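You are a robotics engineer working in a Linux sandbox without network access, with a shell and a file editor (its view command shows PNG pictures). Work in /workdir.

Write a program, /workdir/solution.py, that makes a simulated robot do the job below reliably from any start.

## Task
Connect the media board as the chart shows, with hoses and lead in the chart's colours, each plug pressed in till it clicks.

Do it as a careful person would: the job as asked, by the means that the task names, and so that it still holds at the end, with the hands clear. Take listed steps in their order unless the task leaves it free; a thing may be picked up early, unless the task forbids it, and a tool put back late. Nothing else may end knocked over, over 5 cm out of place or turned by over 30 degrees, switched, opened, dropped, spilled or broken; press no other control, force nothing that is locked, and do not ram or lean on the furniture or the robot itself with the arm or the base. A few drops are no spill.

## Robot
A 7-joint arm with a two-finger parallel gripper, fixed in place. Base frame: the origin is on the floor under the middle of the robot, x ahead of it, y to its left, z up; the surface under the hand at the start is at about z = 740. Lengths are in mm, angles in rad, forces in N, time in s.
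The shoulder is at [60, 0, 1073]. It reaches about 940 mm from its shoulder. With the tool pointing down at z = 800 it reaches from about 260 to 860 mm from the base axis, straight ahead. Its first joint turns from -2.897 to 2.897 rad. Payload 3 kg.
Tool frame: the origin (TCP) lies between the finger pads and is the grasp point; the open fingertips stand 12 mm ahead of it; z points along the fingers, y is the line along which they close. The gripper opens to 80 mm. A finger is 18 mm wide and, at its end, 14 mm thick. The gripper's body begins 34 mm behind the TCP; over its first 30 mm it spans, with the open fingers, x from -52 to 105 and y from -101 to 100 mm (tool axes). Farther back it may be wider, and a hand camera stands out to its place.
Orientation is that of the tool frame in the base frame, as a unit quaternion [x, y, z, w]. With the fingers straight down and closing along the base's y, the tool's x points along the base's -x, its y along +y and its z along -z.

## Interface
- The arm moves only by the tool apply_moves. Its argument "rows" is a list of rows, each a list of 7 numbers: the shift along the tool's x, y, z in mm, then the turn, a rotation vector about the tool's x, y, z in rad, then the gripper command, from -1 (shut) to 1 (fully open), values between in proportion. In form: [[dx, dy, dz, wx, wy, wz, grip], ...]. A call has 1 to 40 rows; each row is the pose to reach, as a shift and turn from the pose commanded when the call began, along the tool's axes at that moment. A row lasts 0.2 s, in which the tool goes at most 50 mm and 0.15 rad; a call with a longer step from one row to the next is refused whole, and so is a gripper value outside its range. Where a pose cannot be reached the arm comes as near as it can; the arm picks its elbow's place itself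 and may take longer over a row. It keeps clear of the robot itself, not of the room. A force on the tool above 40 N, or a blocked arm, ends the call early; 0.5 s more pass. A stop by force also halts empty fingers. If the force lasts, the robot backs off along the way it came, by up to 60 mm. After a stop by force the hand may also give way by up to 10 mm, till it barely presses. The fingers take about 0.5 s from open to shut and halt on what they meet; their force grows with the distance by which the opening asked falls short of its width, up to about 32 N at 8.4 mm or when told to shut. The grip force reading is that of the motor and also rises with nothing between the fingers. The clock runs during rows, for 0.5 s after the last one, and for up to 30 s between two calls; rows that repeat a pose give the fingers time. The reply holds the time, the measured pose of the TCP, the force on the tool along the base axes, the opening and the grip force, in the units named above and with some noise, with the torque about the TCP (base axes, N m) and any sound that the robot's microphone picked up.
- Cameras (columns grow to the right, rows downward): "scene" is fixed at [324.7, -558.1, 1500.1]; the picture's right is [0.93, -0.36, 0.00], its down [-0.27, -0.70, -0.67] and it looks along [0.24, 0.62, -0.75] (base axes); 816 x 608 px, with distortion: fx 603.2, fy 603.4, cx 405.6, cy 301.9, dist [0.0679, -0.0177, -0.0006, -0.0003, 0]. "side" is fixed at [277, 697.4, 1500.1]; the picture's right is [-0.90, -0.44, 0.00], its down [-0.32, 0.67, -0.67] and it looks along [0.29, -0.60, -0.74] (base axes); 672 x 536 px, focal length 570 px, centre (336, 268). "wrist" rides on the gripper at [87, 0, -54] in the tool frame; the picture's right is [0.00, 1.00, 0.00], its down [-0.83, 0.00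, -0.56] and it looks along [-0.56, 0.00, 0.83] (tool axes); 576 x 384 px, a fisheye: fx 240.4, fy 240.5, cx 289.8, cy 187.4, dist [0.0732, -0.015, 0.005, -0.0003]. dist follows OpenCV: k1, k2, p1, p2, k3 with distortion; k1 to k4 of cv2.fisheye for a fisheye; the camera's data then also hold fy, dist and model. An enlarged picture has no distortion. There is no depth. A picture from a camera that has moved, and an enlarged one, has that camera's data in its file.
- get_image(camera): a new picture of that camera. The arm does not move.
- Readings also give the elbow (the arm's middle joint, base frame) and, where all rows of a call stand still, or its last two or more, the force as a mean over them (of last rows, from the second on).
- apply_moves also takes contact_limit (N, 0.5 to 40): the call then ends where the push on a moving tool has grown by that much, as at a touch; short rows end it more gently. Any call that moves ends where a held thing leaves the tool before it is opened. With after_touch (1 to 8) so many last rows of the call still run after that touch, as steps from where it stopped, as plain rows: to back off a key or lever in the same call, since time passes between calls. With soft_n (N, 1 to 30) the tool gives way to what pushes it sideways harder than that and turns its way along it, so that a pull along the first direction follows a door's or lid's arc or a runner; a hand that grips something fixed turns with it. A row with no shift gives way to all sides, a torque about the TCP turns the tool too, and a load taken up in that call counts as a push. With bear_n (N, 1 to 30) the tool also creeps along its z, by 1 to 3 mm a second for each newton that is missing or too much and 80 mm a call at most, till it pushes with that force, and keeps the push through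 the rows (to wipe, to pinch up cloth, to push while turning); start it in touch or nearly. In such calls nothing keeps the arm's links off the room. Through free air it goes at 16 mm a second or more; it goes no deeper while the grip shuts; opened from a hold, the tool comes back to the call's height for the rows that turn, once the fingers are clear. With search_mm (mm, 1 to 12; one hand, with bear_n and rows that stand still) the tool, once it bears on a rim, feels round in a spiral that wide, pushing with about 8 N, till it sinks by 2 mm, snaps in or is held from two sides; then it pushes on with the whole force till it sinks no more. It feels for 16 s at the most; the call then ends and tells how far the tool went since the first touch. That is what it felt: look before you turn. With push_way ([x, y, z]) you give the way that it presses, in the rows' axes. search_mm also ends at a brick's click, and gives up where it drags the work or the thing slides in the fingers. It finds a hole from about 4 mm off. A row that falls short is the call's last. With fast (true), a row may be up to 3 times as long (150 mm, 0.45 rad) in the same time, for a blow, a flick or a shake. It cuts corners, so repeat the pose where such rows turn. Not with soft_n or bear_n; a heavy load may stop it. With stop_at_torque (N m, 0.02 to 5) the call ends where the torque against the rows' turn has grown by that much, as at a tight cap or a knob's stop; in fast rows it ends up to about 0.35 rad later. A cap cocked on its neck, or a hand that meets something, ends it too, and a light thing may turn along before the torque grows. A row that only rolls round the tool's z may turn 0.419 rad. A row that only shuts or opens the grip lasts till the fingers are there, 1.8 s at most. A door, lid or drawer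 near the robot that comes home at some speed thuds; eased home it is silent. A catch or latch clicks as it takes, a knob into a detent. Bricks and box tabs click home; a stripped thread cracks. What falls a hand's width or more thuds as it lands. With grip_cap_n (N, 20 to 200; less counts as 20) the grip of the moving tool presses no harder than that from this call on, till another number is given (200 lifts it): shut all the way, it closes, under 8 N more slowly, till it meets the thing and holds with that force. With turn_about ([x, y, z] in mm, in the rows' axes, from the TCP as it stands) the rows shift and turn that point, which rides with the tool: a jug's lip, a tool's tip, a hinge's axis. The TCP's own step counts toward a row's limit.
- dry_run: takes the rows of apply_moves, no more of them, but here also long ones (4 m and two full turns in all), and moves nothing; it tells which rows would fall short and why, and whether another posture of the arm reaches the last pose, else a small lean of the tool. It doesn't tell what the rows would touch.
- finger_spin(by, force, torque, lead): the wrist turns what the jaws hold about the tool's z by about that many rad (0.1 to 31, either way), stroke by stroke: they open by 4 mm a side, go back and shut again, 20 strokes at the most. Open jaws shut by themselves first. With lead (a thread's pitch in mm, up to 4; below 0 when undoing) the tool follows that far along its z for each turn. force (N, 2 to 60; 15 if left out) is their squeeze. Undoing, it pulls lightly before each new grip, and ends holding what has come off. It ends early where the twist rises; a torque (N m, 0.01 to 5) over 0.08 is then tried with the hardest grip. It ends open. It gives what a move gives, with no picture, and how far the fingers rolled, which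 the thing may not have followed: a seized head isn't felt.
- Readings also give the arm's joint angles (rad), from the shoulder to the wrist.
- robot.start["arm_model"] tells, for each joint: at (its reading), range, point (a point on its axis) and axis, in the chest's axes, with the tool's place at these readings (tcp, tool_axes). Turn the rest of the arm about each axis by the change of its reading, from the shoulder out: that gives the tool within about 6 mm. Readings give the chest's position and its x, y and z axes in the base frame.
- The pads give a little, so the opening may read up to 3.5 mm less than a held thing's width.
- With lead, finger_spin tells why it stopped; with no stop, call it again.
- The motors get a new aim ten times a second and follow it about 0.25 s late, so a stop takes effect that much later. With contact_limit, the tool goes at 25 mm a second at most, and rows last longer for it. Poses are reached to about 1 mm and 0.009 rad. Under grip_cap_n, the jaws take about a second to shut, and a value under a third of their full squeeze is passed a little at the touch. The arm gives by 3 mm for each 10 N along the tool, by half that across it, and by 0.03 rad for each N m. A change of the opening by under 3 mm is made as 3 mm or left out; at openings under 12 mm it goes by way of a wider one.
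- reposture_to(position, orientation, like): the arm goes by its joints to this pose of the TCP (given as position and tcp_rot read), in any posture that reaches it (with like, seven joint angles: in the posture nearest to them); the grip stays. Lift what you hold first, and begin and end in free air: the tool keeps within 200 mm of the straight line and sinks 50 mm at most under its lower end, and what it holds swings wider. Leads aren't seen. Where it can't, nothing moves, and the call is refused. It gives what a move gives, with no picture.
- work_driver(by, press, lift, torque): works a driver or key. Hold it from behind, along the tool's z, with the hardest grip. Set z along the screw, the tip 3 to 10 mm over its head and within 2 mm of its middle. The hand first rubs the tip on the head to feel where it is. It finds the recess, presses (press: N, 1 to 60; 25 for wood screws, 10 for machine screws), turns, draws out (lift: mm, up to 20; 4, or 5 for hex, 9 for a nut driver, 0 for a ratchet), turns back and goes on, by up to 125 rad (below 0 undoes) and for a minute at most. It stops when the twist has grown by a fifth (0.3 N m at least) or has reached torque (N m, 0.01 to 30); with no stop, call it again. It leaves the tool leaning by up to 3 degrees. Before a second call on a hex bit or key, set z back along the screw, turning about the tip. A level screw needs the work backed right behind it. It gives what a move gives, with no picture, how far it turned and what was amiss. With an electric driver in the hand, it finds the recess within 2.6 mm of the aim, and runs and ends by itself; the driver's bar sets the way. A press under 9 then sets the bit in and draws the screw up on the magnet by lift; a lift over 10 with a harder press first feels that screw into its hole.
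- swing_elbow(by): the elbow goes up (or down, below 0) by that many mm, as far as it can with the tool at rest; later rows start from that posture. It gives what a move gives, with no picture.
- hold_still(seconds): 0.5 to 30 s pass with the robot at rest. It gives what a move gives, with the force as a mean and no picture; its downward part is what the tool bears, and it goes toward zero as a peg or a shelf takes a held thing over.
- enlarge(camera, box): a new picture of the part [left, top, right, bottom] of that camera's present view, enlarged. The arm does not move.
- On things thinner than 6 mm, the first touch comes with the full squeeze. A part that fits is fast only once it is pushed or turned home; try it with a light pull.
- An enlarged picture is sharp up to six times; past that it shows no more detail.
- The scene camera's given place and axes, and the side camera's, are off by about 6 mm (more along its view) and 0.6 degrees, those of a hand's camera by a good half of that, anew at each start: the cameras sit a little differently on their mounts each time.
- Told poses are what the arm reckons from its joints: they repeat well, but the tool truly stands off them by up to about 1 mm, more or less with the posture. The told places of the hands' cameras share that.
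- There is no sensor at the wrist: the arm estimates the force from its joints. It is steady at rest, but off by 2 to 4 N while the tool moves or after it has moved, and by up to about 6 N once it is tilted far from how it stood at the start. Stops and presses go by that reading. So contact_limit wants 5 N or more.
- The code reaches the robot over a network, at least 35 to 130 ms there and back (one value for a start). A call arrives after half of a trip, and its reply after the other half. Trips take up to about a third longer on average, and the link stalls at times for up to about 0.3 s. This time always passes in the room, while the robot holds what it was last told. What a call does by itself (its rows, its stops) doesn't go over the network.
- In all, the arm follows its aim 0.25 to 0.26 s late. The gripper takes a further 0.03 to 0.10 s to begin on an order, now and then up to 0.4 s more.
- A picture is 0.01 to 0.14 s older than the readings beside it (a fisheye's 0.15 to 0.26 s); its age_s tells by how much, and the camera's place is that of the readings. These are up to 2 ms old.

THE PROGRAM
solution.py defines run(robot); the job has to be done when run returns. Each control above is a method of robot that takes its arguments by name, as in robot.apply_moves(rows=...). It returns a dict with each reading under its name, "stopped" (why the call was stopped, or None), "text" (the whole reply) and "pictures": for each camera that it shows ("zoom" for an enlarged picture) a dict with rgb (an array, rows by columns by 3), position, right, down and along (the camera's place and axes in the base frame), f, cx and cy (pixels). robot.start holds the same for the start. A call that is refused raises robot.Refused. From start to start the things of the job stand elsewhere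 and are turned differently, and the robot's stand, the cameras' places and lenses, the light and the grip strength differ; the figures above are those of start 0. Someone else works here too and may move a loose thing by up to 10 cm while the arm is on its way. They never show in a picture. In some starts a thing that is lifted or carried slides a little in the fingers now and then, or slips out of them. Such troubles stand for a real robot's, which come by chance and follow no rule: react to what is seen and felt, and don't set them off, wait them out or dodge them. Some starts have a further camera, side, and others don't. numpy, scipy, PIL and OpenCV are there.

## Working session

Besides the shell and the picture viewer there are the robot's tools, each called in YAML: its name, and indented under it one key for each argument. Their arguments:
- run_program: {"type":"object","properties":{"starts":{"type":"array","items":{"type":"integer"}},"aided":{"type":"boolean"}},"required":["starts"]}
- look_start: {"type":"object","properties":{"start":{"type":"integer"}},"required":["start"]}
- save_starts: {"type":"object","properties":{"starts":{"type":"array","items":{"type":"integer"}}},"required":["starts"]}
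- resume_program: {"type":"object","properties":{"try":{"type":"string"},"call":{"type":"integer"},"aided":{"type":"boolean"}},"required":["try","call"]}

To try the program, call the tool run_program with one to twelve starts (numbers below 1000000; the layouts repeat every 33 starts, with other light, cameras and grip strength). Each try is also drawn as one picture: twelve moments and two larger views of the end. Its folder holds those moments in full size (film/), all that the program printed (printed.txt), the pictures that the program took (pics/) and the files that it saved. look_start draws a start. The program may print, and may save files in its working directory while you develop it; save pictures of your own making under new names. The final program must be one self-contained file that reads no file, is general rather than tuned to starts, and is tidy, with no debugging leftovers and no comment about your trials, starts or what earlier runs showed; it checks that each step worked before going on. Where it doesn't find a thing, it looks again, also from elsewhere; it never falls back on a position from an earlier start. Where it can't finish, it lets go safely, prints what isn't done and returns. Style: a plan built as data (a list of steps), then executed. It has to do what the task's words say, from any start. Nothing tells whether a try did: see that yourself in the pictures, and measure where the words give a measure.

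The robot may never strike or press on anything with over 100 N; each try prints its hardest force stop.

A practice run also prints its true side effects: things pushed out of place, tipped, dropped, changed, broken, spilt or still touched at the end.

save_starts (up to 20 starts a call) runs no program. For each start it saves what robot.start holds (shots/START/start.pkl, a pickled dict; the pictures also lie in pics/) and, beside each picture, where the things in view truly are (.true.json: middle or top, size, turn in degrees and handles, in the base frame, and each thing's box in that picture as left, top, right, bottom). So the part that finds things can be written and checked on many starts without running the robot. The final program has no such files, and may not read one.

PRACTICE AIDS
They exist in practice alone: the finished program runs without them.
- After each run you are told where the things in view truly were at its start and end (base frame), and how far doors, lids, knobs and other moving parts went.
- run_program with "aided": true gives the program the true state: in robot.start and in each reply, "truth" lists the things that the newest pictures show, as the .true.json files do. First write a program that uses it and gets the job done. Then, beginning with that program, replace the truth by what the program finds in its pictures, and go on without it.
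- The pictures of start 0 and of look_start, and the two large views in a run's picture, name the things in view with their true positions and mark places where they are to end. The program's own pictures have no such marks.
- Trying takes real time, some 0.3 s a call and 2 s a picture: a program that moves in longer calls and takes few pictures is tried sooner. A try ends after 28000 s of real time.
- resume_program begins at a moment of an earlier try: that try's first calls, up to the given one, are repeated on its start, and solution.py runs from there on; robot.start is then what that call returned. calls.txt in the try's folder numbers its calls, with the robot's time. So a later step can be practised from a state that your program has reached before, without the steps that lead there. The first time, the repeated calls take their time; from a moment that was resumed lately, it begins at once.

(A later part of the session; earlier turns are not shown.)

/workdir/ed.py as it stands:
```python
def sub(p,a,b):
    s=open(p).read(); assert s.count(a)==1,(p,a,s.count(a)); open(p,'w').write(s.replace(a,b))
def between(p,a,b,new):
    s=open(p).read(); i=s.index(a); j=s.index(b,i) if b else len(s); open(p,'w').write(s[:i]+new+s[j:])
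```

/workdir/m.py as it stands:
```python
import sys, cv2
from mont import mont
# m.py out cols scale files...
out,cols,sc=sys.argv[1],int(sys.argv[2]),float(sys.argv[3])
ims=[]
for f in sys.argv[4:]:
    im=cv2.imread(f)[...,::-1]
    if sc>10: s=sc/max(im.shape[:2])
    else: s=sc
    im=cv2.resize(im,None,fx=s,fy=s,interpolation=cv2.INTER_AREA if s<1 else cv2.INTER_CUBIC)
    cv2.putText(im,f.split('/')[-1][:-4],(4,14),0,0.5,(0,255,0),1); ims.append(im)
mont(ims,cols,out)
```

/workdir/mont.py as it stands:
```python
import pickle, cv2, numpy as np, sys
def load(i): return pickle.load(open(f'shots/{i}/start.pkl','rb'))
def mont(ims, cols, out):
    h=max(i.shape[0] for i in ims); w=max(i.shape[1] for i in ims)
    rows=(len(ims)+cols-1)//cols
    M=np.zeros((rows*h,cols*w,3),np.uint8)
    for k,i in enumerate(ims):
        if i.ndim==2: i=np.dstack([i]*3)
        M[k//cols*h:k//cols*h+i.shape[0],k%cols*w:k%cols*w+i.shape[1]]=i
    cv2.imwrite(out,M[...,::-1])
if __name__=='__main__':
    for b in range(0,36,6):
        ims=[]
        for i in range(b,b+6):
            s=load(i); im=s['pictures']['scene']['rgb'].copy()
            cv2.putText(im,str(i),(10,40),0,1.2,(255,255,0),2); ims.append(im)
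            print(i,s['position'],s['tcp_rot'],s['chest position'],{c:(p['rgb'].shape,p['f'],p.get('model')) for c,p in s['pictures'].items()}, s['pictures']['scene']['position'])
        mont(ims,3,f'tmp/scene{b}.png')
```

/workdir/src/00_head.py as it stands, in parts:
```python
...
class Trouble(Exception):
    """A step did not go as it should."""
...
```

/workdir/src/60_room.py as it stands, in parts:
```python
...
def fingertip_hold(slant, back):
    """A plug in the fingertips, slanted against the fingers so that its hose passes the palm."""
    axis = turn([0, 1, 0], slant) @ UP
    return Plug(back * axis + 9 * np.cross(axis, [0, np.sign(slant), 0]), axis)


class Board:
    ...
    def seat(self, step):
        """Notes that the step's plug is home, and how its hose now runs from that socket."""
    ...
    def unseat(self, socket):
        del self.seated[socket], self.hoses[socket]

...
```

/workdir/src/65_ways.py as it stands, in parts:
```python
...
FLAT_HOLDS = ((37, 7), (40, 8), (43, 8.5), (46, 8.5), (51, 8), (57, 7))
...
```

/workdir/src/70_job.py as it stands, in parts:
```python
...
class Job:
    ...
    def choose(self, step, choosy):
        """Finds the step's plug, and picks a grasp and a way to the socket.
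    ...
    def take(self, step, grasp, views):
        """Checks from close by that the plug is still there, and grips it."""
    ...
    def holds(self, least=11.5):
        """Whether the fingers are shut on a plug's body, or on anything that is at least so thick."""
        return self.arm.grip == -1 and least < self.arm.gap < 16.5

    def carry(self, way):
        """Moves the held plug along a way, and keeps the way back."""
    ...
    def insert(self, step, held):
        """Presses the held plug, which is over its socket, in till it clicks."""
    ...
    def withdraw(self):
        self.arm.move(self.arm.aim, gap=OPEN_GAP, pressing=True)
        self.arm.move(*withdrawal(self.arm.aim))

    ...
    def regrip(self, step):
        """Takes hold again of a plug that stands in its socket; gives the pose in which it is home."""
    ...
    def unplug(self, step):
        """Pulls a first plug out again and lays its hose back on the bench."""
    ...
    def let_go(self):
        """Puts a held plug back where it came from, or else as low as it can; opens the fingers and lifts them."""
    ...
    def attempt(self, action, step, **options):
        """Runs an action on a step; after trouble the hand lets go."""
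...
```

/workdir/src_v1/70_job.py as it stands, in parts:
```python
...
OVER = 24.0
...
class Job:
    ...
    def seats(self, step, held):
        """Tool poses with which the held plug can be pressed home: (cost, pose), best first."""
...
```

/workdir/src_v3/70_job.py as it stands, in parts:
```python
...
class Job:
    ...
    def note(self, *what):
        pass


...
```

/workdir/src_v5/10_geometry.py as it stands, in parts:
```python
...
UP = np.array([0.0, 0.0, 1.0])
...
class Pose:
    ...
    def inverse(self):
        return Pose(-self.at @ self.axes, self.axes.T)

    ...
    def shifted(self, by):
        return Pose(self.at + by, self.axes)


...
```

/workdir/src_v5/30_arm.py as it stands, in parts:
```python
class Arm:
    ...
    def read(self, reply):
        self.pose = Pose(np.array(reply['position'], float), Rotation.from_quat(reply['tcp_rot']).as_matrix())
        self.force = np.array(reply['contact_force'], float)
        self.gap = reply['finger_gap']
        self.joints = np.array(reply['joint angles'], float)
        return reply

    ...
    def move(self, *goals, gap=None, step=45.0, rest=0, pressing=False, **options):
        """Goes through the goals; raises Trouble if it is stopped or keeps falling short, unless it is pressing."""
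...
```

```bash
cd /workdir && cat src/70_job.py
```

```text
# ---------------------------------------------------------------- the job

PLAN = [
    Step('blue', 'filter in', 53, tail=153), Step('blue', 'supply cold', -15, mate='filter in'),
    Step('red', 'switch out', 67, tail=148), Step('red', 'supply warm', -5, mate='switch out'),
    Step('black', 'switch sig', 24, tail=165), Step('black', 'supply alarm', -20, mate='switch sig'),
    Step('yellow', 'valve in', 45, tail=130), Step('yellow', 'supply gas', 0, mate='valve in'),
    Step('blue', 'torch cold', 63, tail=157), Step('blue', 'filter out', 30, mate='torch cold'),
    Step('red', 'switch in', 43, tail=138), Step('yellow', 'torch gas', 58, tail=148),
    Step('red', 'torch warm', 40, mate='switch in'), Step('yellow', 'valve out', 15, mate='torch gas'),
]
# The places at which a plug's tip feels for the bore: distance and direction from the aim.
FEELS = [(0, 0)] + [(2, angle) for angle in range(0, 360, 60)] + [(3.5, angle) for angle in range(0, 360, 45)]
# The pushes that press a plug home: how far the yielding arm aims past the rim, and how it tilts the plug.
PRESSES = [(18, 0, 0), (22, 0, 0), (23, -2, 0), (23, 2, 0), (24, 0, 1.5), (24, 0, -1.5), (25, -4, 0), (25, 4, 0),
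           (28, 0, 0), (28, -2, 0)]
LOOKING_HEIGHT = 245.0
TRIES, ROUNDS = 5, 3


class Job:
    def __init__(self, robot):
        self.robot = robot
        self.arm = Arm(robot)
        self.board = None
        self.way_back = []
        self.ways_out = {}
        self.tried = []
        self.doubtful = False
        self.risen = set()
        self.drift = np.zeros(3)

    def find_board(self):
        arm = self.arm
        fit, frame = max((spot_board(View(picture)) for picture in self.robot.start['pictures'].values()),
                         key=lambda found: found[0])
        stations = [(600, 100), (550, 350), (550, -200)]
        if frame:
            stations.insert(0, frame.at[:2] - 110 * unit(frame.at[:2]))
        for x, y in stations:
            arm.move(upright([x, y, BENCH_HEIGHT + 350], 0), rest=2)
            fit, frame = spot_board(arm.overview())
            if fit > 0.5 and self.measure_board(frame):
                return
        raise Trouble('the board was not found')

    def measure_board(self, frame):
        sightings = []
        for place, heading, lean, target in (((-70, -190, 200), 70, 0, -115), ((-70, -115, 170), 0, 22, -115),
                                             ((-50, -20, 200), -50, 0, -115), ((-50, 20, 200), 60, 0, 115),
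                                             ((-130, 115, 190), 0, -12, 115), ((-90, 190, 200), -50, 0, 115)):
            pose = upright(place, heading)
            pose = frame @ Pose(pose.at, turn([0, 1, 0], lean) @ pose.axes)
            if not self.arm.reaches(pose):
                pose = frame @ upright(place, heading)
            self.arm.move(pose, rest=2)
            view = self.arm.look(frame.outer([0, target, SOCKET_TOP]), 115)
            sightings += [(view, socket, view.project(ring)) for socket, ring in name_rings(ring_centres(view, frame), frame)]
        if len(sightings) < 24:
            return False
        mount, frame, misfit = adjust_board(sightings, frame)
        if misfit > 1.0:
            return False
        self.arm.mount, self.board = mount, Board(frame)
        return True

    def travel(self, goal, **options):
        """Takes the empty hand to a pose. If a joint's stop is in the way, the arm is lifted and unwound first."""
        arm, board = self.arm, self.board
        try:
            arm.move(*route(board, arm.aim, goal), **options)
        except OutOfReach:
            self.note('NOTE untangle', arm.joints)
            arm.move(arm.pose.shifted(UP * shortfall(arm.pose.at[2] - board.frame.at[2], 260)), pressing=True)
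            arm.unwind(self.rest_pose())
            arm.move(*route(board, arm.aim, goal), **options)

    def rest_pose(self):
        """The hand upright, high over the open bench."""
        place = self.board.frame.outer([-200, 0, 340])
        return upright(place, azimuth(place))

    def stand(self, station):
        """Takes the empty hand to an upright pose in free air, and untwists the arm there if it can."""
        self.travel(station, gap=80, rest=2)
        if self.arm.twisted():
            with suppress(self.robot.Refused):
                self.arm.unwind(station)

    def views_of(self, target, radius):
        """Two wrist pictures of a place, from left and right of the line from the robot to it."""
        heading = azimuth(target)
        places = [target + turn(UP, heading) @ [-85, aside, 0] for aside in (100, -100)]
        views = []
        for place in sorted(places, key=lambda place: norm(place - self.arm.pose.at)):
            place = np.clip(norm(place[:2]), 400, 770) * unit(place[:2])
            self.stand(upright([*place, self.board.frame.at[2] + LOOKING_HEIGHT], heading))
            views.append(self.arm.look(target, radius))
        return views

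    def sightings(self, step):
        """Looks at one place after another for the step's plug; yields the views and the plugs that may be it."""
        board = self.board
        y = SOCKETS[step.mate or step.socket][1]
        if step.mate:
            likely = [(*board.frame.inner(board.hoses[step.mate][-1])[:2], 85, 65)]
            others = [(x, y + aside, 125, 80) for x in (-170, 50) for aside in (130, -130)]
        else:
            likely = sorted(((-170, middle, 175, 23) for middle in (280, -30, -340)), key=lambda zone: -zone[1] * y)
            others = [(0, middle, 150, 75) for middle in (300, 0, -300)]
        found = False
        for zone in likely + others:
            if found and zone in others:
                return
            x, y, half, top = zone
            views = self.views_of(board.frame.outer([x, y, top / 3]), min(half + 35, 170))
            plugs = Sight(views, step.colour).plugs(board.frame, (max(x - half, BENCH[0]), y - half, 5), (x + half, y + half, top),
                                                    board.unlikely)
            self.note('plugs', views, plugs, step)
            plugs = [plug for plug in plugs if self.belongs(step, plug)]
            found = found or bool(plugs)
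            yield views, plugs

    def belongs(self, step, plug):
        """Whether a plug of the right colour can be the one that the step needs."""
        board = self.board
        if plug.fit < (0.61 if step.colour == 'black' else 0.55):
            return False
        if any(norm(plug.at - board.plug_in(socket).at) < 20 for socket in board.seated):
            return False
        if not step.mate:
            return True
        out = plug.at - board.mouth(step.mate)
        last = sum(other.colour == step.colour and other.socket not in board.seated for other in PLAN) == 1
        return norm(out) < 300 if last else norm(out) < 255 and unit(out) @ plug.axis > 0.1 and plug.axis[2] < -0.25

    def feasible(self, options, ways_of, leeway, ample=0.2):
        """The first of the (grasp, views) options that the arm can carry out, with its way onward."""
        arm, board = self.arm, self.board
        refused = []
        for grasp, views in options:
            if len(refused) > 7 or any(grasp.is_like(other) for other in refused):
                continue
            approach = [*route(board, arm.aim, above(grasp.pose, 70))[::2], grasp.pose]
            clear = (way for way in ways_of(grasp) if all(min(board.clearance(pose, 15)) > 4 for pose in way[1:-1]))
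            way = arm.easiest(approach, clear, leeway, ample)
            if way:
                return grasp, views, way
            self.note('unreachable', round(grasp.cost), leeway)
            refused.append(grasp)
        return None

    def ranked(self, step, seen, holds, limit=np.inf):
        """(grasp, views) options for the plugs seen, best first; what has failed before comes later."""
        options = [(grasp, views) for plug, views, clutter in seen
                   for grasp in grasps(self.board, step, plug, clutter, holds)]
        for (grasp, _), other in itertools.product(options, self.tried):
            if norm(grasp.plug.at - other.plug.at) < 10:
                grasp.cost += 40 if grasp.is_like(other) else 20
        return sorted((option for option in options if option[0].cost < limit), key=lambda option: option[0].cost)

    def choose(self, step, choosy):
        """Finds the step's plug, and picks a grasp and a way to the socket.

        If choosy, it wants room to spare, and of two hoses the one beside the half of the board that is filled first.
        """
        board = self.board
        to_socket = partial(ways_to_socket, board, step)
        ample = 0.45 if step.mate and step.colour == 'black' else 0.2
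        holds = [hold for hold in FLAT_HOLDS if seats(board, step, fingertip_hold(*hold), step.heading)]
        seen = []
        for views, plugs in self.sightings(step):
            here = [(plug, views, board.clutter(views, plug.at, plug, step.colour)) for plug in plugs]
            if choosy and any(board.on_the_left(plug) for plug, _, _ in seen + here):
                here = [sighting for sighting in here if board.on_the_left(sighting[0])]
            choice = self.feasible(self.ranked(step, here, holds, 50), to_socket, 0.12, ample)
            if choice:
                return choice
            seen += here
        if not seen:
            raise Trouble('its plug was not found')
        options = self.ranked(step, seen, holds, 70 if choosy else 115)
        self.note('costs', [round(option[0].cost) for option in options[:6]])
        for leeway in [0.05] if choosy else [0.05, -0.25]:
            choice = self.feasible(options, to_socket, leeway, ample)
            if choice:
                return choice
        self.draw_clear(step, seen)
        raise Trouble('its plug had to be moved clear first')

    def draw_clear(self, step, seen):
        """Takes a plug that lies too tight with a steep hold, and brings it over a better place."""
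        board = self.board
        candidates = filter(None, (self.ranked(step, [sighting], STEEP_HOLDS) for sighting in seen))
        for options in sorted(candidates, key=lambda options: options[0][0].cost):
            plug = options[0][0].plug
            places = clear_places(board, step, plug)
            middle = np.mean([place.at for place in places], axis=0)
            clutter = board.clutter(self.views_of(middle, 170), middle, plug, step.colour)
            places = best_places(board, step, plug, places, clutter)
            choice = self.feasible(options, lambda grasp: [clearing_way(step, grasp, place) for place in places], 0.02)
            if choice:
                grasp, views, way = choice
                self.take(step, grasp, views)
                self.carry(way[:-1])
                self.way_back = way[-2:]
                return
        if step.mate:
            raise Trouble('its plug lies where it cannot be reached')
        self.nudge(max((plug for plug, _, _ in seen), key=lambda plug: plug.fit))

    def nudge(self, plug):
        """Slides a plug that no hold reaches away from the board, under the fingertips."""
        arm, board = self.arm, self.board
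        pose = nudging_pose(board, plug)
        if min(board.clearance(pose, NUDGING_GAP)) < 0:
            raise Trouble('its plug lies where it cannot be reached')
        y = board.frame.inner(plug.at)[1]
        away = board.toward(180 if abs(y) < PLATE[3] else 120 * np.sign(y))
        self.travel(above(pose, 40), gap=NUDGING_GAP)
        self.lower(above(pose, -3.5))
        arm.move(arm.aim.shifted(50 * away), step=5, contact_limit=15, pressing=True)
        self.note('down', pose)
        arm.move(above(arm.aim, 25))

    def lower(self, pose):
        """Brings the hand down the last bit, stopping at a touch; tells whether it got there."""
        self.arm.move(above(pose, 3), step=6, contact_limit=10, pressing=True)
        self.note('lower', pose)
        self.arm.move(pose, step=1.5, contact_limit=8, pressing=True)
        return norm(self.arm.pose.at - pose.at) < 5

    def take(self, step, grasp, views):
        """Checks from close by that the plug is still there, and grips it."""
        arm, board = self.arm, self.board
        self.travel(above(grasp.pose, 70), gap=OPEN_GAP, rest=2)
        close = arm.look(grasp.plug.at, 55)
        plug = Sight([*views, close], step.colour).refine(grasp.plug, board.unlikely)
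        near = Sight([close], step.colour).score(plug.at[None], plug.axis[None], 1.2)[0]
        self.note('plugs', [*views, close], [plug], step)
        self.note('near', round(near, 2), round(grasp.cost), round(heading_and_lean(grasp.pose)[0]), round(np.degrees(np.arccos(grasp.held.axis[2]))))
        if near < 0.45:
            raise Trouble('its plug is no longer where it was seen')
        self.tried.append(grasp)
        plug = board.settled(plug)
        pose = holding(grasp.held, plug.at, plug.axis, grasp.pose.axes[:, 1])
        arm.move(above(pose, 22))
        if not self.lower(pose):
            self.note('down', pose)
            raise Trouble('the hand met something beside the plug')
        self.note('down', pose)
        arm.move(arm.aim, gap=0)
        if not self.holds():
            raise Trouble('the fingers did not get the plug')
        self.way_back = [above(pose, 1)]

    def holds(self, least=11.5):
        """Whether the fingers are shut on a plug's body, or on anything that is at least so thick."""
        return self.arm.grip == -1 and least < self.arm.gap < 16.5

    def carry(self, way):
        """Moves the held plug along a way, and keeps the way back."""
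        arm = self.arm
        try:
            self.note('carry', way)
            arm.move(*way, step=30, rest=2)
        finally:
            got = np.argmin([norm(pose.at - arm.pose.at) + 2 * angle_between(pose, arm.pose) for pose in way])
            self.way_back = way[got::-1] + self.way_back
            if not self.holds():
                raise Trouble('the plug slipped out of the fingers')

    def plug_in_hand(self, step, held):
        """Measures where the plug sits in the fingers."""
        arm = self.arm
        view = arm.look(arm.pose.outer(held.at + 3 * held.axis), 33)
        view.pose = arm.eye @ arm.mount
        seen = Sight([view], step.colour).held(held)
        self.note('held', view, seen, held, step)
        return Plug(seen.at * [1, 0.7, 1], unit(seen.axis * [1, 0, 1]), seen.fit)

    def enter(self, seat):
        """Sets the held plug's tip into the socket, feeling round if it lands on the rim.

        Gives the pose with the tip level with the rim and over the bore, or None if the bore is not found.
        The bore draws the yielding arm to its middle; that drift is kept, to aim better next time.
        """
        arm, facing = self.arm, turn(UP, heading_and_lean(seat)[0])
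        rim = seat.shifted((TIP_END - BODY_HALF) * UP + facing @ self.drift)
        self.note('bias', rim, facing)
        arm.move(rim.shifted(7 * UP), step=15)
        for reach, angle in FEELS:
            aim = rim.shifted(reach * facing @ toward(angle))
            arm.move(aim.shifted(3.5 * UP), step=5)
            reply = arm.move(aim.shifted(-5.5 * UP), step=3, rest=1, pressing=True)
            self.note('feel', rim, (reach, angle), reply)
            if arm.pose.at[2] < rim.at[2] - 2:
                off = (arm.pose.at - rim.at) * [1, 1, 0]
                self.drift = np.clip(self.drift + 0.5 * off @ facing, -1.5, 1.5)
                return rim.shifted(off)
        return None

    def press(self, rim, socket):
        """Presses the entered plug home, rocking it a little if it sticks; tells whether it clicked."""
        arm = self.arm
        lever = rim.at - self.board.mouth(socket) - 4 * UP
        for depth, pitch, roll in PRESSES:
            rock = turn(rim.axes[:, 1], pitch) @ turn(np.cross(rim.axes[:, 1], UP), roll)
            aim = Pose(rim.at - depth * UP + rock @ lever - lever, rock @ rim.axes)
            reply = arm.move(aim, step=3, rest=1, pressing=True)
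            self.note('press', rim, (depth, pitch, roll), reply)
            clicked = 'snap' in reply['text']
            sunk = rim.at[2] - arm.pose.at[2]
            jammed = sunk < 4 or (sunk < 8 and norm((arm.pose.at - aim.at)[:2]) > 2)
            if clicked or jammed or reply['stopped'] or arm.force[2] > 33:
                break
        arm.move(arm.pose, step=4, pressing=True)
        return clicked

    def insert(self, step, held):
        """Presses the held plug, which is over its socket, in till it clicks."""
        arm, board = self.arm, self.board
        heading = azimuth(arm.aim.axes[:, 1] @ board.frame.axes) - 90
        for _ in range(3):
            held = self.plug_in_hand(step, held)
            ways = ([seat.shifted(OVER * UP), seat, seat.shifted(-10 * UP)]
                    for seat in seats(board, step, held, heading, spread=90, leans=(0, 2, 4)))
            way = arm.easiest([], ways, -0.1, 0.04)
            if not way:
                raise Trouble('the plug has turned too far in the fingers')
            over, seat, _ = way
            if angle_between(arm.aim, over) > 20:
                arm.move(arm.aim.shifted(35 * UP), over.shifted(35 * UP), over, step=20)
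            self.note('seat', round(azimuth(seat.axes[:, 1]) - 90), np.degrees(seat.axes @ held.axis)[:2], np.array(board.clearance(seat, 22)), round(board.hose_clearance(seat, 22, step.mate), 0), self.drift[:2])
            rim = self.enter(seat)
            if rim and self.press(rim, step.socket):
                return
            arm.move(over, step=5, rest=2)
            if not self.holds():
                break
        raise Trouble('the plug did not click')

    def withdraw(self):
        self.arm.move(self.arm.aim, gap=OPEN_GAP, pressing=True)
        self.arm.move(*withdrawal(self.arm.aim))

    def connect(self, step, choosy):
        """Fetches the step's plug, presses it home and draws the hand back."""
        grasp, views, way = self.choose(step, choosy)
        self.take(step, grasp, views)
        self.carry(way[:-1])
        self.insert(step, grasp.held)
        self.ways_out[step.socket], self.way_back = self.way_back, []
        self.board.seat(step)
        self.withdraw()
        self.note('done', step)

    def regrip(self, step):
        """Takes hold again of a plug that stands in its socket; gives the pose in which it is home."""
        arm, board = self.arm, self.board
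        ways = ([*route(board, arm.aim, withdrawal(seat)[1]), withdrawal(seat)[0], seat]
                for seat in seats(board, step, fingertip_hold(*FLAT_HOLDS[0]), step.heading, spread=90))
        way = arm.easiest([], ways, 0.0, 0.2)
        if not way:
            raise Trouble('there is no room to take its plug again')
        arm.move(*way[:-1], gap=OPEN_GAP)
        arm.move(way[-1], step=6, contact_limit=12)
        arm.move(arm.aim, gap=0, pressing=True)
        if not self.holds():
            raise Trouble('the fingers did not get the plug')
        return way[-1]

    def press_again(self, step):
        """Presses a plug that has risen in its socket home again."""
        seat = self.regrip(step)
        if self.press(seat.shifted((TIP_END - BODY_HALF) * UP), step.socket):
            self.risen.remove(step.socket)
        self.withdraw()

    def unplug(self, step):
        """Pulls a first plug out again and lays its hose back on the bench."""
        seat = self.regrip(step)
        self.arm.move(seat.shifted(OVER * UP), step=4)
        if not self.holds():
            raise Trouble('the plug did not come out')
        self.board.unseat(step.socket)
        self.way_back = self.ways_out[step.socket]
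        self.let_go()
        self.note('NOTE unplugged')

    def let_go(self):
        """Puts a held plug back where it came from, or else as low as it can; opens the fingers and lifts them."""
        arm, board = self.arm, self.board
        way, self.way_back = self.way_back, []
        try:
            if len(way) > 1 and self.holds():
                arm.move(*way[:-1], step=30)
                self.lower(way[-1])
            elif len(way) > 1 and self.holds(least=2):
                # Held by its hose, the plug may meet the bench or the hose come taut before the way ends.
                arm.move(*way[:-1], step=10, contact_limit=7)
        except Trouble:
            self.note('NOTE way back failed')
            low = arm.pose
            while min(board.clearance(low.shifted(-10 * UP), OPEN_GAP)) > 20:
                low = low.shifted(-10 * UP)
            arm.move(low, step=10, contact_limit=6, pressing=True)
        arm.move(arm.pose, gap=max(arm.gap, OPEN_GAP), pressing=True)
        arm.move(above(arm.pose, shortfall(board.height_over(arm.pose.at), 90)), pressing=True)

    def attempt(self, action, step, **options):
        """Runs an action on a step; after trouble the hand lets go."""
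        try:
            action(step, **options)
        except (Trouble, self.robot.Refused) as trouble:
            print(f'{step.socket}: {trouble}.')
            self.note('TROUBLE', step.socket, trouble, self.arm.gap)
            self.doubtful = self.doubtful or bool(step.mate)
            self.let_go()

    def due(self, step):
        """Whether a step is still to do and can be begun."""
        return step.socket not in self.board.seated and (not step.mate or step.mate in self.board.seated)

    def persist(self, step):
        """Tries a step till it is done, a few times at the most."""
        self.tried = []
        for count in range(TRIES):
            if self.due(step):
                self.attempt(self.connect, step, choosy=not (count or step.mate))

    def carry_out(self, step):
        """Does a step. If a hose's second plug cannot be had, the hose is laid back and begun anew."""
        self.persist(step)
        if self.due(step) and step.tail is None:
            first = next(other for other in PLAN if other.socket == step.mate)
            self.attempt(self.unplug, first)
            self.persist(first)
            self.persist(step)
        if self.doubtful:
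            self.inspect()

    def rises(self):
        """Looks from the front how far each plug that has clicked stands out of its socket."""
        board, rises = self.board, {}
        self.stand(self.rest_pose())
        for side in (-1, 1):
            views = []
            for aside in (-1, 0, 1):
                pose = upright([-130, side * 113 + aside * 60, 175], 0)
                pose = Pose(pose.at, turn(UP, -25 * aside) @ turn([0, 1, 0], -22) @ pose.axes)
                self.travel(board.frame @ pose, gap=80, rest=2)
                views.append(self.arm.look(board.frame.outer([-20, side * 110, SOCKET_TOP]), 115))
            rises |= {socket: board.rise(socket, views) for socket in board.seated if SOCKETS[socket][1] * side > 0}
        return rises

    def inspect(self):
        """Checks that the plugs are still home, and presses those again that have only risen a little."""
        rises = self.rises()
        self.risen = {socket for socket, rise in rises.items() if rise > 1.6}
        for step in PLAN:
            if step.socket in self.risen:
                print(f'{step.socket}: the plug is no longer home.')
                self.note('NOTE not home', step.socket, rises[step.socket])
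                if rises[step.socket] < 8:
                    self.attempt(self.press_again, step)
                else:
                    self.board.unseat(step.socket)
        self.doubtful = False

    def remaining_steps(self):
        """The steps still to do. A first plug whose other end is seated is handled as a second one."""
        seated = self.board.seated if self.board else {}
        mates = {step.mate: step.socket for step in PLAN if step.socket in seated}
        return [replace(step, mate=mates.get(step.socket, step.mate)) for step in PLAN if step.socket not in seated]


def run(robot):
    job = Job(robot)
    try:
        job.find_board()
        job.note('board')
        for _ in range(ROUNDS):
            if job.remaining_steps():
                for step in job.remaining_steps():
                    job.carry_out(step)
                job.inspect()
        job.travel(job.rest_pose())
    except (Trouble, robot.Refused) as trouble:
        print(f'Stopped early: {trouble}.')
    missing = sorted(job.risen | {step.socket for step in job.remaining_steps()})
    print('Not connected: ' + ', '.join(missing) + '.' if missing else 'All plugs have clicked and are home.')
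```

```bash
cd /workdir && cat dev.py; cat sm.py; cat fl.py
```

```text
# ---- development hooks
import pickle as _pk, time as _tm
np.set_printoptions(suppress=True,precision=1,linewidth=200)
_N=[0]; _T0=_tm.time()
def _save(v,**kw):
    _pk.dump(dict(lens=v.lens,at=v.pose.at,axes=v.pose.axes,**kw),open('v%03d.pkl'%_N[0],'wb')); v.n=_N[0]; _N[0]+=1; return v
_look=Arm.look; _over=Arm.overview; _read=Arm.read
Arm.look=lambda s,t,r:_save(_look(s,t,r),target=t,radius=r,tcp=s.pose.at,R=s.pose.axes,time=s.time)
Arm.overview=lambda s:_save(_over(s),tcp=s.pose.at,R=s.pose.axes,time=s.time)
def _rd(s,r): s.time=r['time']; s.reply=r; return _read(s,r)
Arm.read=_rd
def u8(a): return np.ascontiguousarray((np.clip(a,0,1)*255).astype(np.uint8))
def crop(v,p,r=42,size=220,lead=False,txt=''):
    ray=unit(p.at-v.pose.at); a=unit(np.cross(v.pose.axes[:,1],ray)); b=np.cross(ray,a); g=np.linspace(-r,r,size)
    im=u8(v.sample(p.at+g[None,:,None]*a+g[:,None,None]*b))
    s=unit(np.cross(p.axis,ray)); m=np.cross(p.axis,s); t,c,h=LEAD_RADII if lead else HOSE_RADII
    def px(X):
        d=X-v.pose.at; d=d/(d@ray)[:,None]*norm(p.at-v.pose.at); return ((np.c_[d@a,d@b]+r)/(2*r)*(size-1)*16).astype(np.int32)
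    for t0,t1,R in [(-36,COLLAR_END,h),(COLLAR_END,-BODY_HALF,c),(-BODY_HALF,BODY_HALF,BODY_RADIUS),(BODY_HALF,TIP_END,t)]:
        for sg in (-1,1): cv2.polylines(im,[px(np.array([p.at+k*p.axis+sg*R*s for k in (t0,t1)]))],False,(0,255,0),1,cv2.LINE_AA,4)
    an=np.linspace(0,6.283,20)[:,None]
    for k,R in [(-BODY_HALF,BODY_RADIUS),(BODY_HALF,BODY_RADIUS),(TIP_END,t-1.6)]: cv2.polylines(im,[px(p.at+k*p.axis+R*(np.cos(an)*s+np.sin(an)*m))],False,(0,255,0),1,cv2.LINE_AA,4)
    cv2.putText(im,txt or '%.2f v%d'%(p.fit,getattr(v,'n',-1)),(2,12),0,.45,(255,0,255),1); return im

_CR=[]
def _extra(r): return [l for l in r['text'].split(chr(10)) if not l.startswith(('time','posit','tcp_rot','contact_f','wrist_t','finger_g','grip_f','joint','elbow','chest','mean f'))]
def _reaches(s,*g):
    s.dry=s.robot.dry_run(rows=s.rows(g))['text']; ok='every row is in reach' in s.dry
    if not ok: _log('      dry',len(g),s.dry[:200])
    return ok
Arm.reaches=_reaches
Arm.note=lambda s,k,v:_log('      %s %.2f'%(k,v))
BIAS=0; PEEK=-1; FILM=-1
def _sheet():
    n=(len(_CR)+8)//9*9; ims=_CR+[_CR[0]*0]*(n-len(_CR)); cv2.imwrite('crops.png',np.vstack([np.hstack(ims[i:i+9]) for i in range(0,n,9)])[...,::-1])
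def _side(job,at,r):
    v=View(job.robot.start['pictures']['side']); c=v.project(at); h=r*v.lens['f']/norm(at-v.pose.at); H,W=v.rgb.shape[:2]
    return job.robot.enlarge(camera='side',box=[int(max(0,c[0]-h)),int(max(0,c[1]-h*.75)),int(min(W,c[0]+h)),int(min(H,c[1]+h*.75))])['pictures']['zoom']['rgb']
def _log(*a): print(*a,file=open('log.txt','a'))
SIDE=True; _TR=[0]; MAXTR=4
def _note(job,kind,*a):
    arm=job.arm; B=job.board; t='%5.1f'%arm.time
    if kind=='board':
        _pk.dump((B.frame.at,B.frame.axes,(arm.mount.at,arm.mount.axes)),open('board.pkl','wb')); _log(t,'board',B.frame.at,arm.mount.at)
    elif kind=='plugs':
        V,P,st=a; _log(t,' plugs',st.colour,[v.n for v in V],' | '.join('%.2f %s %d %d'%(p.fit,B.frame.inner(p.at),azimuth(p.axis),np.degrees(np.arcsin(p.axis[2]))) for p in P[:4]))
        if P: _CR.append(crop(V[-1],P[0],size=200,lead=st.colour=='black')); _sheet()
        if len(B.seated)==PEEK: raise RuntimeError('peek')
    elif kind=='held':
        v,s,h,st=a; n=np.cross(h.axis,[0,1,0]); d=s.tip-h.tip
        _log(t,' held v%d fit %.2f tip along %.1f n %.1f y %.1f pitch %.1f gap %.1f'%(v.n,s.fit,d@h.axis,d@n,d[1],np.degrees(s.axis@n),arm.gap),arm.joints); _CR.append(crop(v,s,r=30,size=200,lead=st.colour=='black')); _sheet()
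    elif kind=='down': _log(t,' down err',arm.pose.at-a[0].at,arm.force,_extra(arm.reply),arm.joints)
    elif kind=='lower':
        if arm.reply['stopped']: _log(t,' NOTE lower err',arm.pose.at-a[0].at,arm.force,arm.reply['wrist_torque'])
    elif kind=='carry':
        part=DROPS.pop(len(B.seated),None)
        if FILM==len(B.seated) and len(a[0])>8:
            way=a[0]; arm.move(*way[:-8],step=30); ims=[]
            for p in way[-8:]:
                arm.move(p,step=30); ims.append(_side(job,B.frame.outer([-120,110,120]),260))
            cv2.imwrite('film8.png',np.vstack([np.hstack([cv2.resize(i,(480,360)) for i in ims[k:k+4]]) for k in (0,4)])[...,::-1]); del way[:-1]
        if part:
            way=a[0]; k=max(1,int(part*len(way))); arm.move(*way[:k],step=30); arm.move(arm.aim,gap=30,rest=2,pressing=True); arm.move(arm.aim,gap=0,pressing=True); _log(t,'NOTE test drop',k,len(way),B.frame.inner(arm.pose.at)); raise Trouble('test')
    elif kind=='bias':
        if BIAS: b=BIAS*toward(len(B.seated)*137.5+45); a[0].at=a[0].at+a[1]@(b-job.drift); _log(t,' bias',b)
    elif kind in ('press','feel'): _log(t,' '+kind,*a[1],arm.pose.at-a[0].at,np.degrees(rotvec(a[0].axes.T@arm.pose.axes)),arm.force,arm.gap,_extra(a[2]))
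    elif kind=='done':
        _log(t,'DONE',a[0].socket,'wall %d'%(_tm.time()-_T0),'call',_CALLS[0]); _pk.dump(_plain({k:v for k,v in vars(B).items() if k not in ('solid',)}),open('state%02d.pkl'%len(B.seated),'wb'))
        _pk.dump(_plain(job.ways_out),open('ways%02d.pkl'%len(B.seated),'wb'))
        if SIDE and 'side' in job.robot.start['pictures']:
            v=View(job.robot.start['pictures']['side']); c=v.project(B.frame.outer([-60,SOCKETS[a[0].socket][1]*.8,70])); h=260*v.lens['f']/norm(B.frame.at-v.pose.at); H,W=v.rgb.shape[:2]
            p=job.robot.enlarge(camera='side',box=[int(max(0,c[0]-h)),int(max(0,c[1]-h*.75)),int(min(W,c[0]+h)),int(min(H,c[1]+h*.75))])['pictures']['zoom']; cv2.imwrite('s%02d.png'%len(B.seated),p['rgb'][...,::-1])
    else:
        _log(t,kind,*a)
        if kind=='TROUBLE':
            _TR[0]+=1; cv2.imwrite('t%02d.png'%_TR[0],job.robot.get_image(camera='side' if 'side' in job.robot.start['pictures'] else 'scene')['pictures'].popitem()[1]['rgb'][...,::-1])
            if _TR[0]>=MAXTR: raise RuntimeError('enough')
Job.note=_note


def _plain(o):
    if isinstance(o,Pose): return ('Pose',o.at,o.axes)
    if isinstance(o,Plug): return ('Plug',o.at,o.axis,o.fit)
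    if isinstance(o,dict): return {k:_plain(v) for k,v in o.items()}
    if isinstance(o,list): return [_plain(v) for v in o]
    return o
def _rich(o):
    if isinstance(o,tuple) and o and isinstance(o[0],str) and o[0] in ('Pose','Plug'): return {'Pose':Pose,'Plug':Plug}[o[0]](*o[1:])
    if isinstance(o,dict): return {k:_rich(v) for k,v in o.items()}
    if isinstance(o,list): return [_rich(v) for v in o]
    return o
_CALLS=[0]
class _Proxy:
    def __init__(s,r): s.r=r; s.start=dict(r.start); s.Refused=r.Refused
    def __getattr__(s,n):
        def f(**k):
            o=getattr(s.r,n)(**k); _CALLS[0]+=1
            if o.get('stopped') or 'thud' in o['text'] or 'out of reach' in o['text']: _log('   !!',o.get('time'),n,o.get('stopped'),_extra(o))
            return o
        return f
def _restore(job):
    run,k=RESUME[:2]; a=job.arm; st=job.robot.st
    a.eye=Pose(np.array(st['position'],float),Rotation.from_quat(st['tcp_rot']).as_matrix()).inverse()@a.wrist.told
    at,R,(ma,mR)=_pk.load(open('/workdir/runs/%s/board.pkl'%run,'rb'))
    job.board=Board(Pose(at,R)); a.mount=Pose(ma,mR); a.grip=a.gap/40-1
    import os
    f='/workdir/runs/%s/ways%02d.pkl'%(run,k)
    if os.path.exists(f): job.ways_out=_rich(_pk.load(open(f,'rb')))
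    if k: vars(job.board).update(_rich(_pk.load(open('/workdir/runs/%s/state%02d.pkl'%(run,k),'rb'))))
_run=run; RESUME=None; UPTO=14; DROPS={}; NDROPS=0; LOSE={}
def run(robot):
    import traceback
    robot=_Proxy(robot); del PLAN[UPTO:]
    if LOSE:
        _ch=Job.choose
        def ch(s,st,choosy):
            if LOSE.get(st.socket): LOSE[st.socket]-=1; _TR[0]-=1; raise Trouble('test')
            return _ch(s,st,choosy)
        Job.choose=ch
    if NDROPS:
        R=np.random.default_rng(int(robot.start['pictures']['scene']['rgb'].sum()))
        DROPS.update({int(k):round(R.uniform(.15,.95),2) for k in R.choice(UPTO,NDROPS,replace=False)}); _log('NOTE drops',DROPS)
    try:
        if RESUME:
            st=robot.__dict__['st']=_pk.load(open('/workdir/runs/%s/start.pkl'%RESUME[0],'rb')); robot.start['pictures']=st['pictures']; robot.start['arm_model']=st['arm_model']; _pk.dump(st,open('start.pkl','wb'))
            Job.find_board=_restore; _CALLS[0]=RESUME[2]
        else: _pk.dump(robot.start,open('start.pkl','wb'))
        _run(robot)
    except Exception: _log(traceback.format_exc()[-700:])
import sys,glob,re
for d in sorted(sum((glob.glob('/workdir/runs/%s*'%a) for a in sys.argv[1:]),[])):
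    try: L=open(d+'/log.txt').read().split('\n')
    except Exception: print(d,'no log'); continue
    done=[l for l in L if 'DONE' in l]; print('==',d.split('/')[-1],L[0][:40],'done',len(done),done[-1] if done else '')
    n=0; ck=[]; un=0; bang=0
    for l in L:
        if 'DONE' in l: n+=1; bang=0
        m=re.search(r'held v\d+ fit (\S+) tip along (\S+) n (\S+) y (\S+) pitch (\S+)',l); k=re.search(r'near (\S+) (\S+)',l)
        if ' check ' in l: ck.append('/'.join(l.split()[-2:])); continue
        if 'unreachable' in l: un+=1; continue
        if un>2: print('  [%d] unreachable x%d'%(n,un))
        un=0
        if l.startswith('    ') and '!!' not in l: continue
        if '!!' in l:
            bang+=1
            if bang>3: continue
        if ('TROUBLE' in l or '!!' in l or 'Error' in l or re.search('press (2[5-9])|feel 2 (0|180)|feel 3.5 0',l) or 'NOTE' in l or (m and (float(m[1])<.45 or abs(float(m[2]))>3 or abs(float(m[3]))>5 or abs(float(m[5]))>9)) or (k and (float(k[1])<.55 or float(k[2])>45))): print('  [%d]'%n,l[:170])

import sys,re
for run in sys.argv[1:]:
    print('==',run); acc=''
    for l in open(f'/workdir/runs/{run}/log.txt'):
        l=l.rstrip()
        m=re.search(r' (feel|press) (.*?) \[(.*?)\] \[.*?\] \[(.*?)\]',l)
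        if m: acc+=' %s(%s)z%s%s'%(m[1][0],m[2],m[3].split()[2],'!' if 'snap' in l else ''); continue
        if l.startswith('      leeway'): acc+=' L'+l.split()[1]; continue
        if acc: print('     ',acc[:260]); acc=''
        if re.search(r'plugs \w+ \[\d+, \d+, \d+\]| check | costs \[\]|^  *File|^$',l): continue
        if ' plugs ' in l: l=' | '.join(x for i,x in enumerate(l.split(' | ')) if i==0 or float(x[:4])>.5)
        print(re.sub(r'(?<=\S)  +',' ',l)[:170])
```

```bash
cd /workdir && ls runs | tail -12; ls runs/038_start38 | grep -v pkl; python3 fl.py 038_start38 | tail -60; tail -3 solution.py
```

```text
035_start43
036_start43
037_start38
037_start52
037_start53
037_start55
037_start58
037_start69
038_start38
038_start45
038_start52
038_start53
calls.txt
crops.png
film
film.png
log.txt
pics
printed.txt
s01.png
s02.png
s03.png
s04.png
s05.png
s06.png
s07.png
s08.png
s09.png
s10.png
s11.png
s12.png
solution.py
t01.png
t02.png
t03.png
t04.png
t05.png
t06.png
t07.png
t08.png
t09.png
t10.png
t11.png
t12.png
t13.png
t14.png
t15.png
t16.png
t17.png
t18.png
t19.png
t20.png
950.0 held v191 fit 0.55 tip along 3.9 n -4.9 y -0.1 pitch -9.6 gap 14.3 [-0. 0.5 -0.3 2.1 1.4 0.6 -2.2]
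       L0.90
950.0 seat 39 [-0. -0.] [ 7.5 22. ] 34.0 [0.1 0.2]
       f(0 0)z-3.5 p(18 0 0)z-13.2!
959.9 DONE torch warm wall 1085 call 694
965.4 plugs yellow [192, 193] 0.71 [-163.8 -55. 20. ] 144 -47
       L0.54
969.0 near 0.67 17 -12 37
973.0 down err [-0.3 -0.1 -0.5] [-1.1 2.6 2.3] [] [-0.1 0.4 0.1 2.4 0.8 0.4 -0.7]
977.1 held v195 fit 0.60 tip along -1.3 n 0.7 y 0.1 pitch -4.1 gap 13.9 [-0. 0.5 0.1 2.1 2.2 0.1 -2.4]
       L0.40
977.1 seat 15 [ 0. -0.] [ 6. 20.3] 19.0 [0.1 0.2]
       f(0 0)z-3.2 p(18 0 0)z-12.9!
986.4 DONE valve out wall 1124 call 716
1009.0 plugs blue [202, 203]
1013.5 plugs blue [204, 205] 0.30 [-32.1 77.8 26.3] -152 -24
1019.8 plugs blue [206, 207]
1024.0 plugs blue [208, 209] 0.53 [ 94.1 156.6 19.3] 148 -48
1028.3 plugs blue [210, 211] 0.41 [50.3 46.2 62.9] -148 -69
1033.2 plugs blue [212, 213]
1033.2 TROUBLE torch cold its plug was not found 79.6
1039.3 plugs blue [214, 215]
1043.7 plugs blue [216, 217] 0.30 [ -77.3 -141.6 21. ] -80 -1
1047.9 plugs blue [218, 219]
1052.0 plugs blue [220, 221] 0.55 [ 88.2 158.9 23.4] 146 -67
1052.0 TROUBLE torch cold its plug lies where it cannot be reached 79.6
1060.0 plugs blue [222, 223]
1064.4 plugs blue [224, 225] 0.29 [ -76.9 -141.7 20.9] -81 0
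1068.6 plugs blue [226, 227]
1072.7 plugs blue [228, 229] 0.55 [ 91.6 156.7 23. ] 149 -58
1076.8 plugs blue [230, 231] 0.40 [49.9 46.6 63. ] -148 -68
1081.4 plugs blue [232, 233]
1081.4 TROUBLE torch cold its plug was not found 79.6
1087.5 plugs blue [234, 235]
1091.9 plugs blue [236, 237] 0.31 [ -77.6 -141.3 20.9] -79 -2
1096.1 plugs blue [238, 239]
1100.1 plugs blue [240, 241] 0.56 [ 95.1 156.5 20. ] 148 -49 | 0.53 [ 81.5 163. 35.5] 148 -66
1100.1 TROUBLE torch cold its plug lies where it cannot be reached 79.6
1108.0 plugs blue [242, 243]
1112.4 plugs blue [244, 245] 0.30 [ -77.4 -141.5 20.9] -80 -1
1116.7 plugs blue [246, 247]
1120.7 plugs blue [248, 249] 0.56 [ 92.4 156.7 22.2] 148 -54 | 0.51 [ 83.4 161.5 31.4] 148 -60
1120.7 TROUBLE torch cold its plug lies where it cannot be reached 79.6
1145.2 plugs blue [256, 257]
1149.6 plugs blue [258, 259] 0.30 [ -77.2 -141.5 20.4] -80 -2
1155.6 plugs blue [260, 261]
1159.7 plugs blue [262, 263] 0.56 [ 90.5 158.1 23.8] 147 -60 | 0.53 [ 80.2 163.8 34.5] 144 -69 | 0.51 [100.3 153.5 14. ] 149 -30
1159.7 TROUBLE torch cold its plug lies where it cannot be reached 79.6
^^^^
    job.carry_out(step)
    ~~~~~~~~~~~~~^^^^^^
    self.persist(step)
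    ~~~~~~~~~~~~^^^^^^
    self.attempt(self.connect, step, choosy=not (count or step.mate))
    ~~~~~~~~~~~~^^^^^^^^^^^^^^^^^^^^^^^^^^^^^^^^^^^^^^^^^^^^^^^^^^^^^
    self.note('TROUBLE', step.socket, trouble, self.arm.gap)
    ~~~~~~~~~^^^^^^^^^^^^^^^^^^^^^^^^^^^^^^^^^^^^^^^^^^^^^^^
    if _TR[0]>=MAXTR: raise RuntimeError('enough')
                      ^^^^^^^^^^^^^^^^^^^^^^^^^^^^
RuntimeError: enough
    except Exception: _log(traceback.format_exc()[-700:])
MAXTR=20
DROPS={1:0.73,3:0.82,5:0.82,7:0.73,9:0.82,12:0.82,13:0.73}
```

```bash
cd /workdir && for r in 038_start38 038_start45 038_start52; do echo == $r; grep -n "DONE\|NOTE\|TROUBLE" runs/$r/log.txt | sed -n '1,60p' | grep -A9 "DONE torch cold" | head -12 | cut -c1-140; done; python3 m.py tmp/a.png 3 640 runs/038_start38/t05.png runs/038_start38/t06.png runs/038_start38/t11.png runs/038_start45/t06.png runs/038_start52/t06.png runs/038_start38/s09.png
```

```text
== 038_start38
149:552.4 DONE torch cold wall 645 call 380
155:566.7 NOTE test drop 9 11 [ 44.9 -52.8 135.5]
156:571.8 TROUBLE filter out the plug slipped out of the fingers 0.0
162:598.1 TROUBLE filter out its plug was not found 79.6
168:623.7 TROUBLE filter out its plug was not found 79.6
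174:649.0 TROUBLE filter out its plug was not found 79.6
180:674.7 TROUBLE filter out its plug was not found 79.6
182:705.2 NOTE unplugged
189:727.1 TROUBLE torch cold its plug lies where it cannot be reached 79.9
195:749.3 TROUBLE torch cold its plug lies where it cannot be reached 79.9
== 038_start45
152:529.6 DONE torch cold wall 635 call 372
158:545.1 NOTE test drop 9 11 [ 45.3 -52.3 135.8]
159:550.1 TROUBLE filter out the plug slipped out of the fingers 0.0
165:576.0 TROUBLE filter out its plug was not found 79.9
171:601.2 TROUBLE filter out its plug was not found 79.9
177:627.1 TROUBLE filter out its plug was not found 79.9
183:652.8 TROUBLE filter out its plug was not found 79.9
185:682.7 NOTE unplugged
193:712.1 TROUBLE torch cold its plug was not found 80.0
200:741.6 TROUBLE torch cold its plug was not found 80.0
== 038_start52
212:587.7 DONE torch cold wall 672 call 378
218:604.6 NOTE test drop 9 11 [ 45.  -52.5 135.9]
219:610.0 TROUBLE filter out the plug slipped out of the fingers 0.0
225:637.7 TROUBLE filter out its plug was not found 79.6
231:665.7 TROUBLE filter out its plug was not found 79.6
237:693.7 TROUBLE filter out its plug was not found 79.6
243:721.1 TROUBLE filter out its plug was not found 79.6
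246:752.9 NOTE unplugged
253:786.1 TROUBLE torch cold its plug was not found 79.5
260:824.6 TROUBLE torch cold its plug was not found 79.5
```

View /workdir/tmp/a.png

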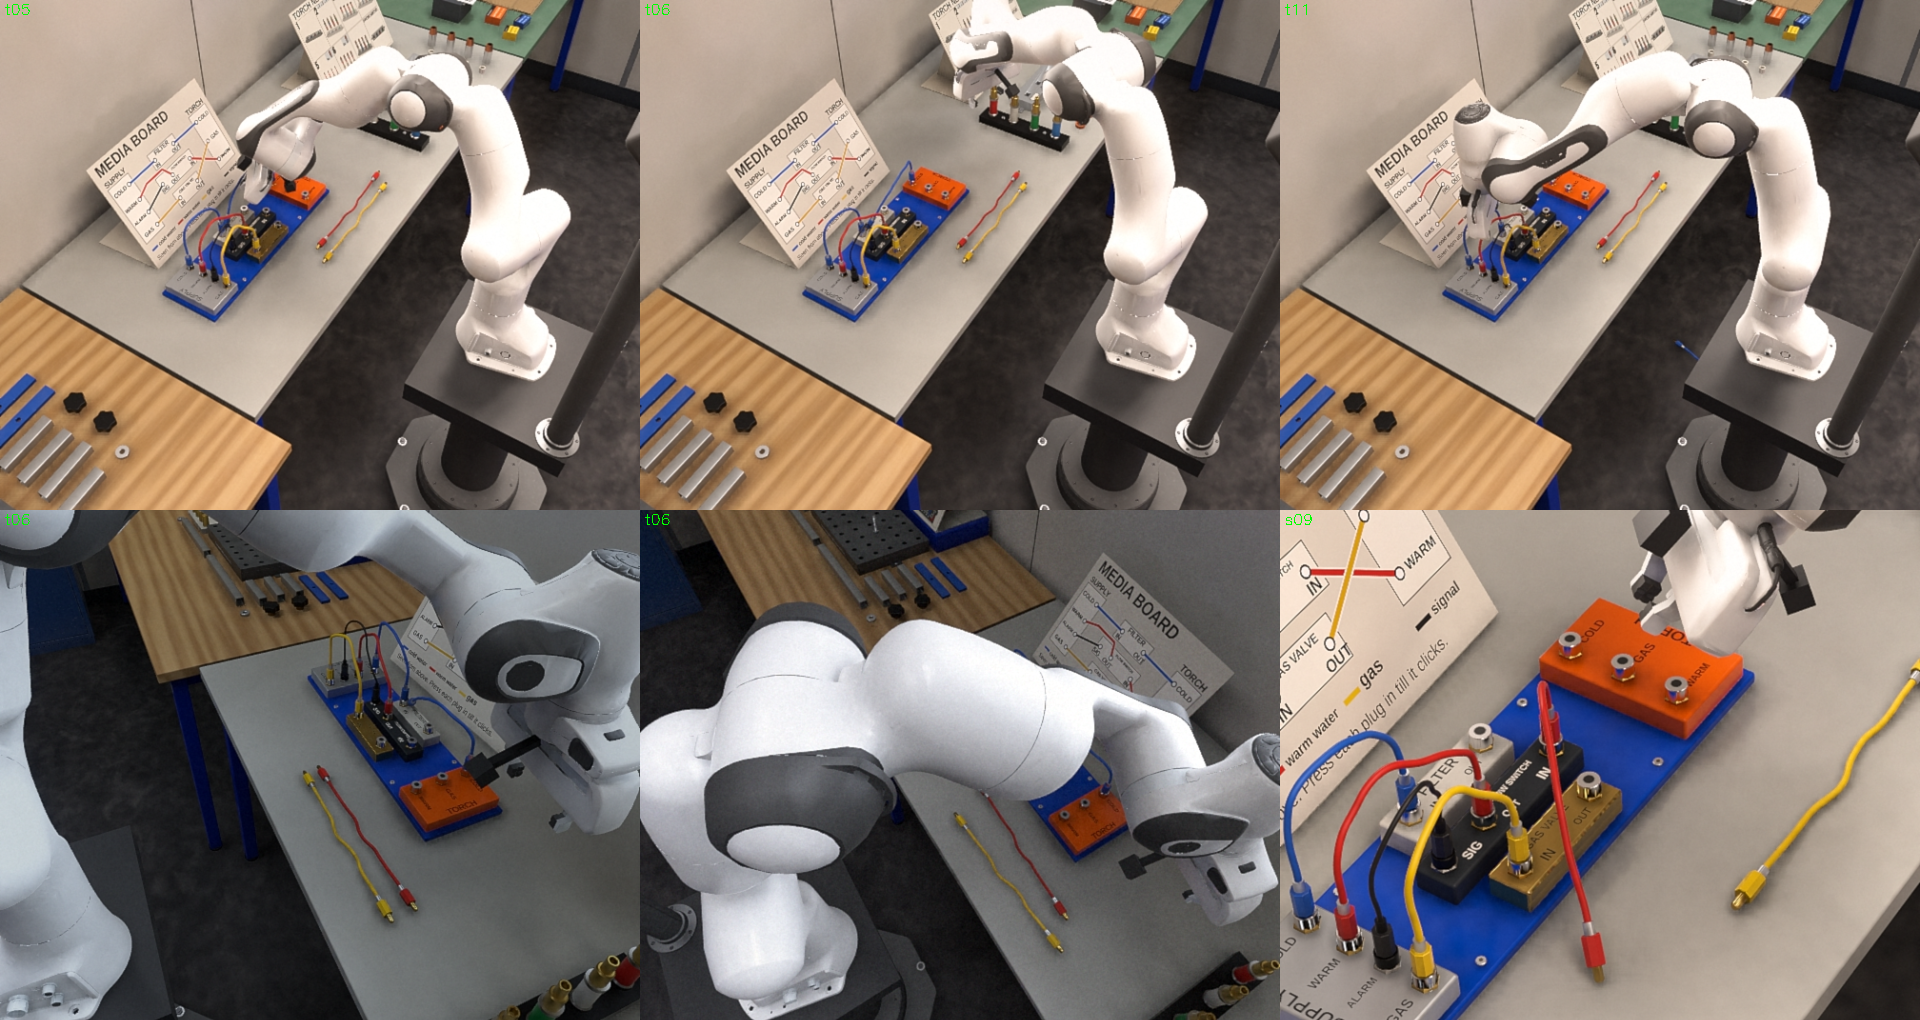

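```bash
cd /workdir && cp -r src src_v6 && python3 - <<'E'
from ed import *
p='src/70_job.py'
s=open(p).read()
a=s.index("    def connect(self, step, choosy):"); b=s.index("    def regrip(self, step):")
s=s[:a]+'''    def deliver(self, step, held, way):
        """Carries the held plug over its socket, presses it home and draws the hand back."""
        self.carry(way)
        self.insert(step, held)
        self.ways_out[step.socket], self.way_back = self.way_back, []
        self.board.seat(step)
        self.withdraw()
        self.note('done', step)

    def connect(self, step, choosy):
        """Fetches the step's plug and puts it into its socket."""
        grasp, views, way = self.choose(step, choosy)
        self.take(step, grasp, views)
        self.deliver(step, grasp.held, way[:-1])

'''+s[b:]
a=s.index("    def unplug(self, step):"); b=s.index("    def let_go(self):")
s=s[:a]+'''    def land_again(self, step):
        """Pulls a first plug out and lifts it till its hose hangs free; then sets the tail down and the plug in anew."""
        over = self.regrip(step).shifted(OVER * UP)
        self.arm.move(over, step=4)
        if not self.holds():
            raise Trouble('the plug did not come out')
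        self.board.unseat(step.socket)
        way_out = self.ways_out[step.socket]
        self.way_back = [pose @ way_out[0].inverse() @ over for pose in way_out]
        up = self.way_back[:1 + np.argmax([pose.at[2] for pose in way_out])]
        self.deliver(step, SEATED_HOLD, up + up[::-1])

'''+s[b:]
s=s.replace("for seat in seats(board, step, fingertip_hold(*FLAT_HOLDS[0]), step.heading, spread=90))","for seat in seats(board, step, SEATED_HOLD, step.heading, spread=90))")
s=s.replace("LOOKING_HEIGHT = 245.0\n","SEATED_HOLD = fingertip_hold(*FLAT_HOLDS[0])\nLOOKING_HEIGHT = 245.0\n")
s=s.replace('''If a hose's second plug cannot be had, the hose is laid back and begun anew."""''','''If a hose's second plug cannot be had, the hose is lifted by its first one and set down anew."""''')
s=s.replace("self.attempt(self.unplug, first)","self.attempt(self.land_again, first)")
open(p,'w').write(s)
E
grep -n "DONE supply gas" runs/038_start{38,45,52}/log.txt
```

```text
runs/038_start38/log.txt:138:491.1 DONE supply gas wall 577 call 342
runs/038_start45/log.txt:141:472.0 DONE supply gas wall 570 call 334
runs/038_start52/log.txt:201:523.0 DONE supply gas wall 607 call 340
```

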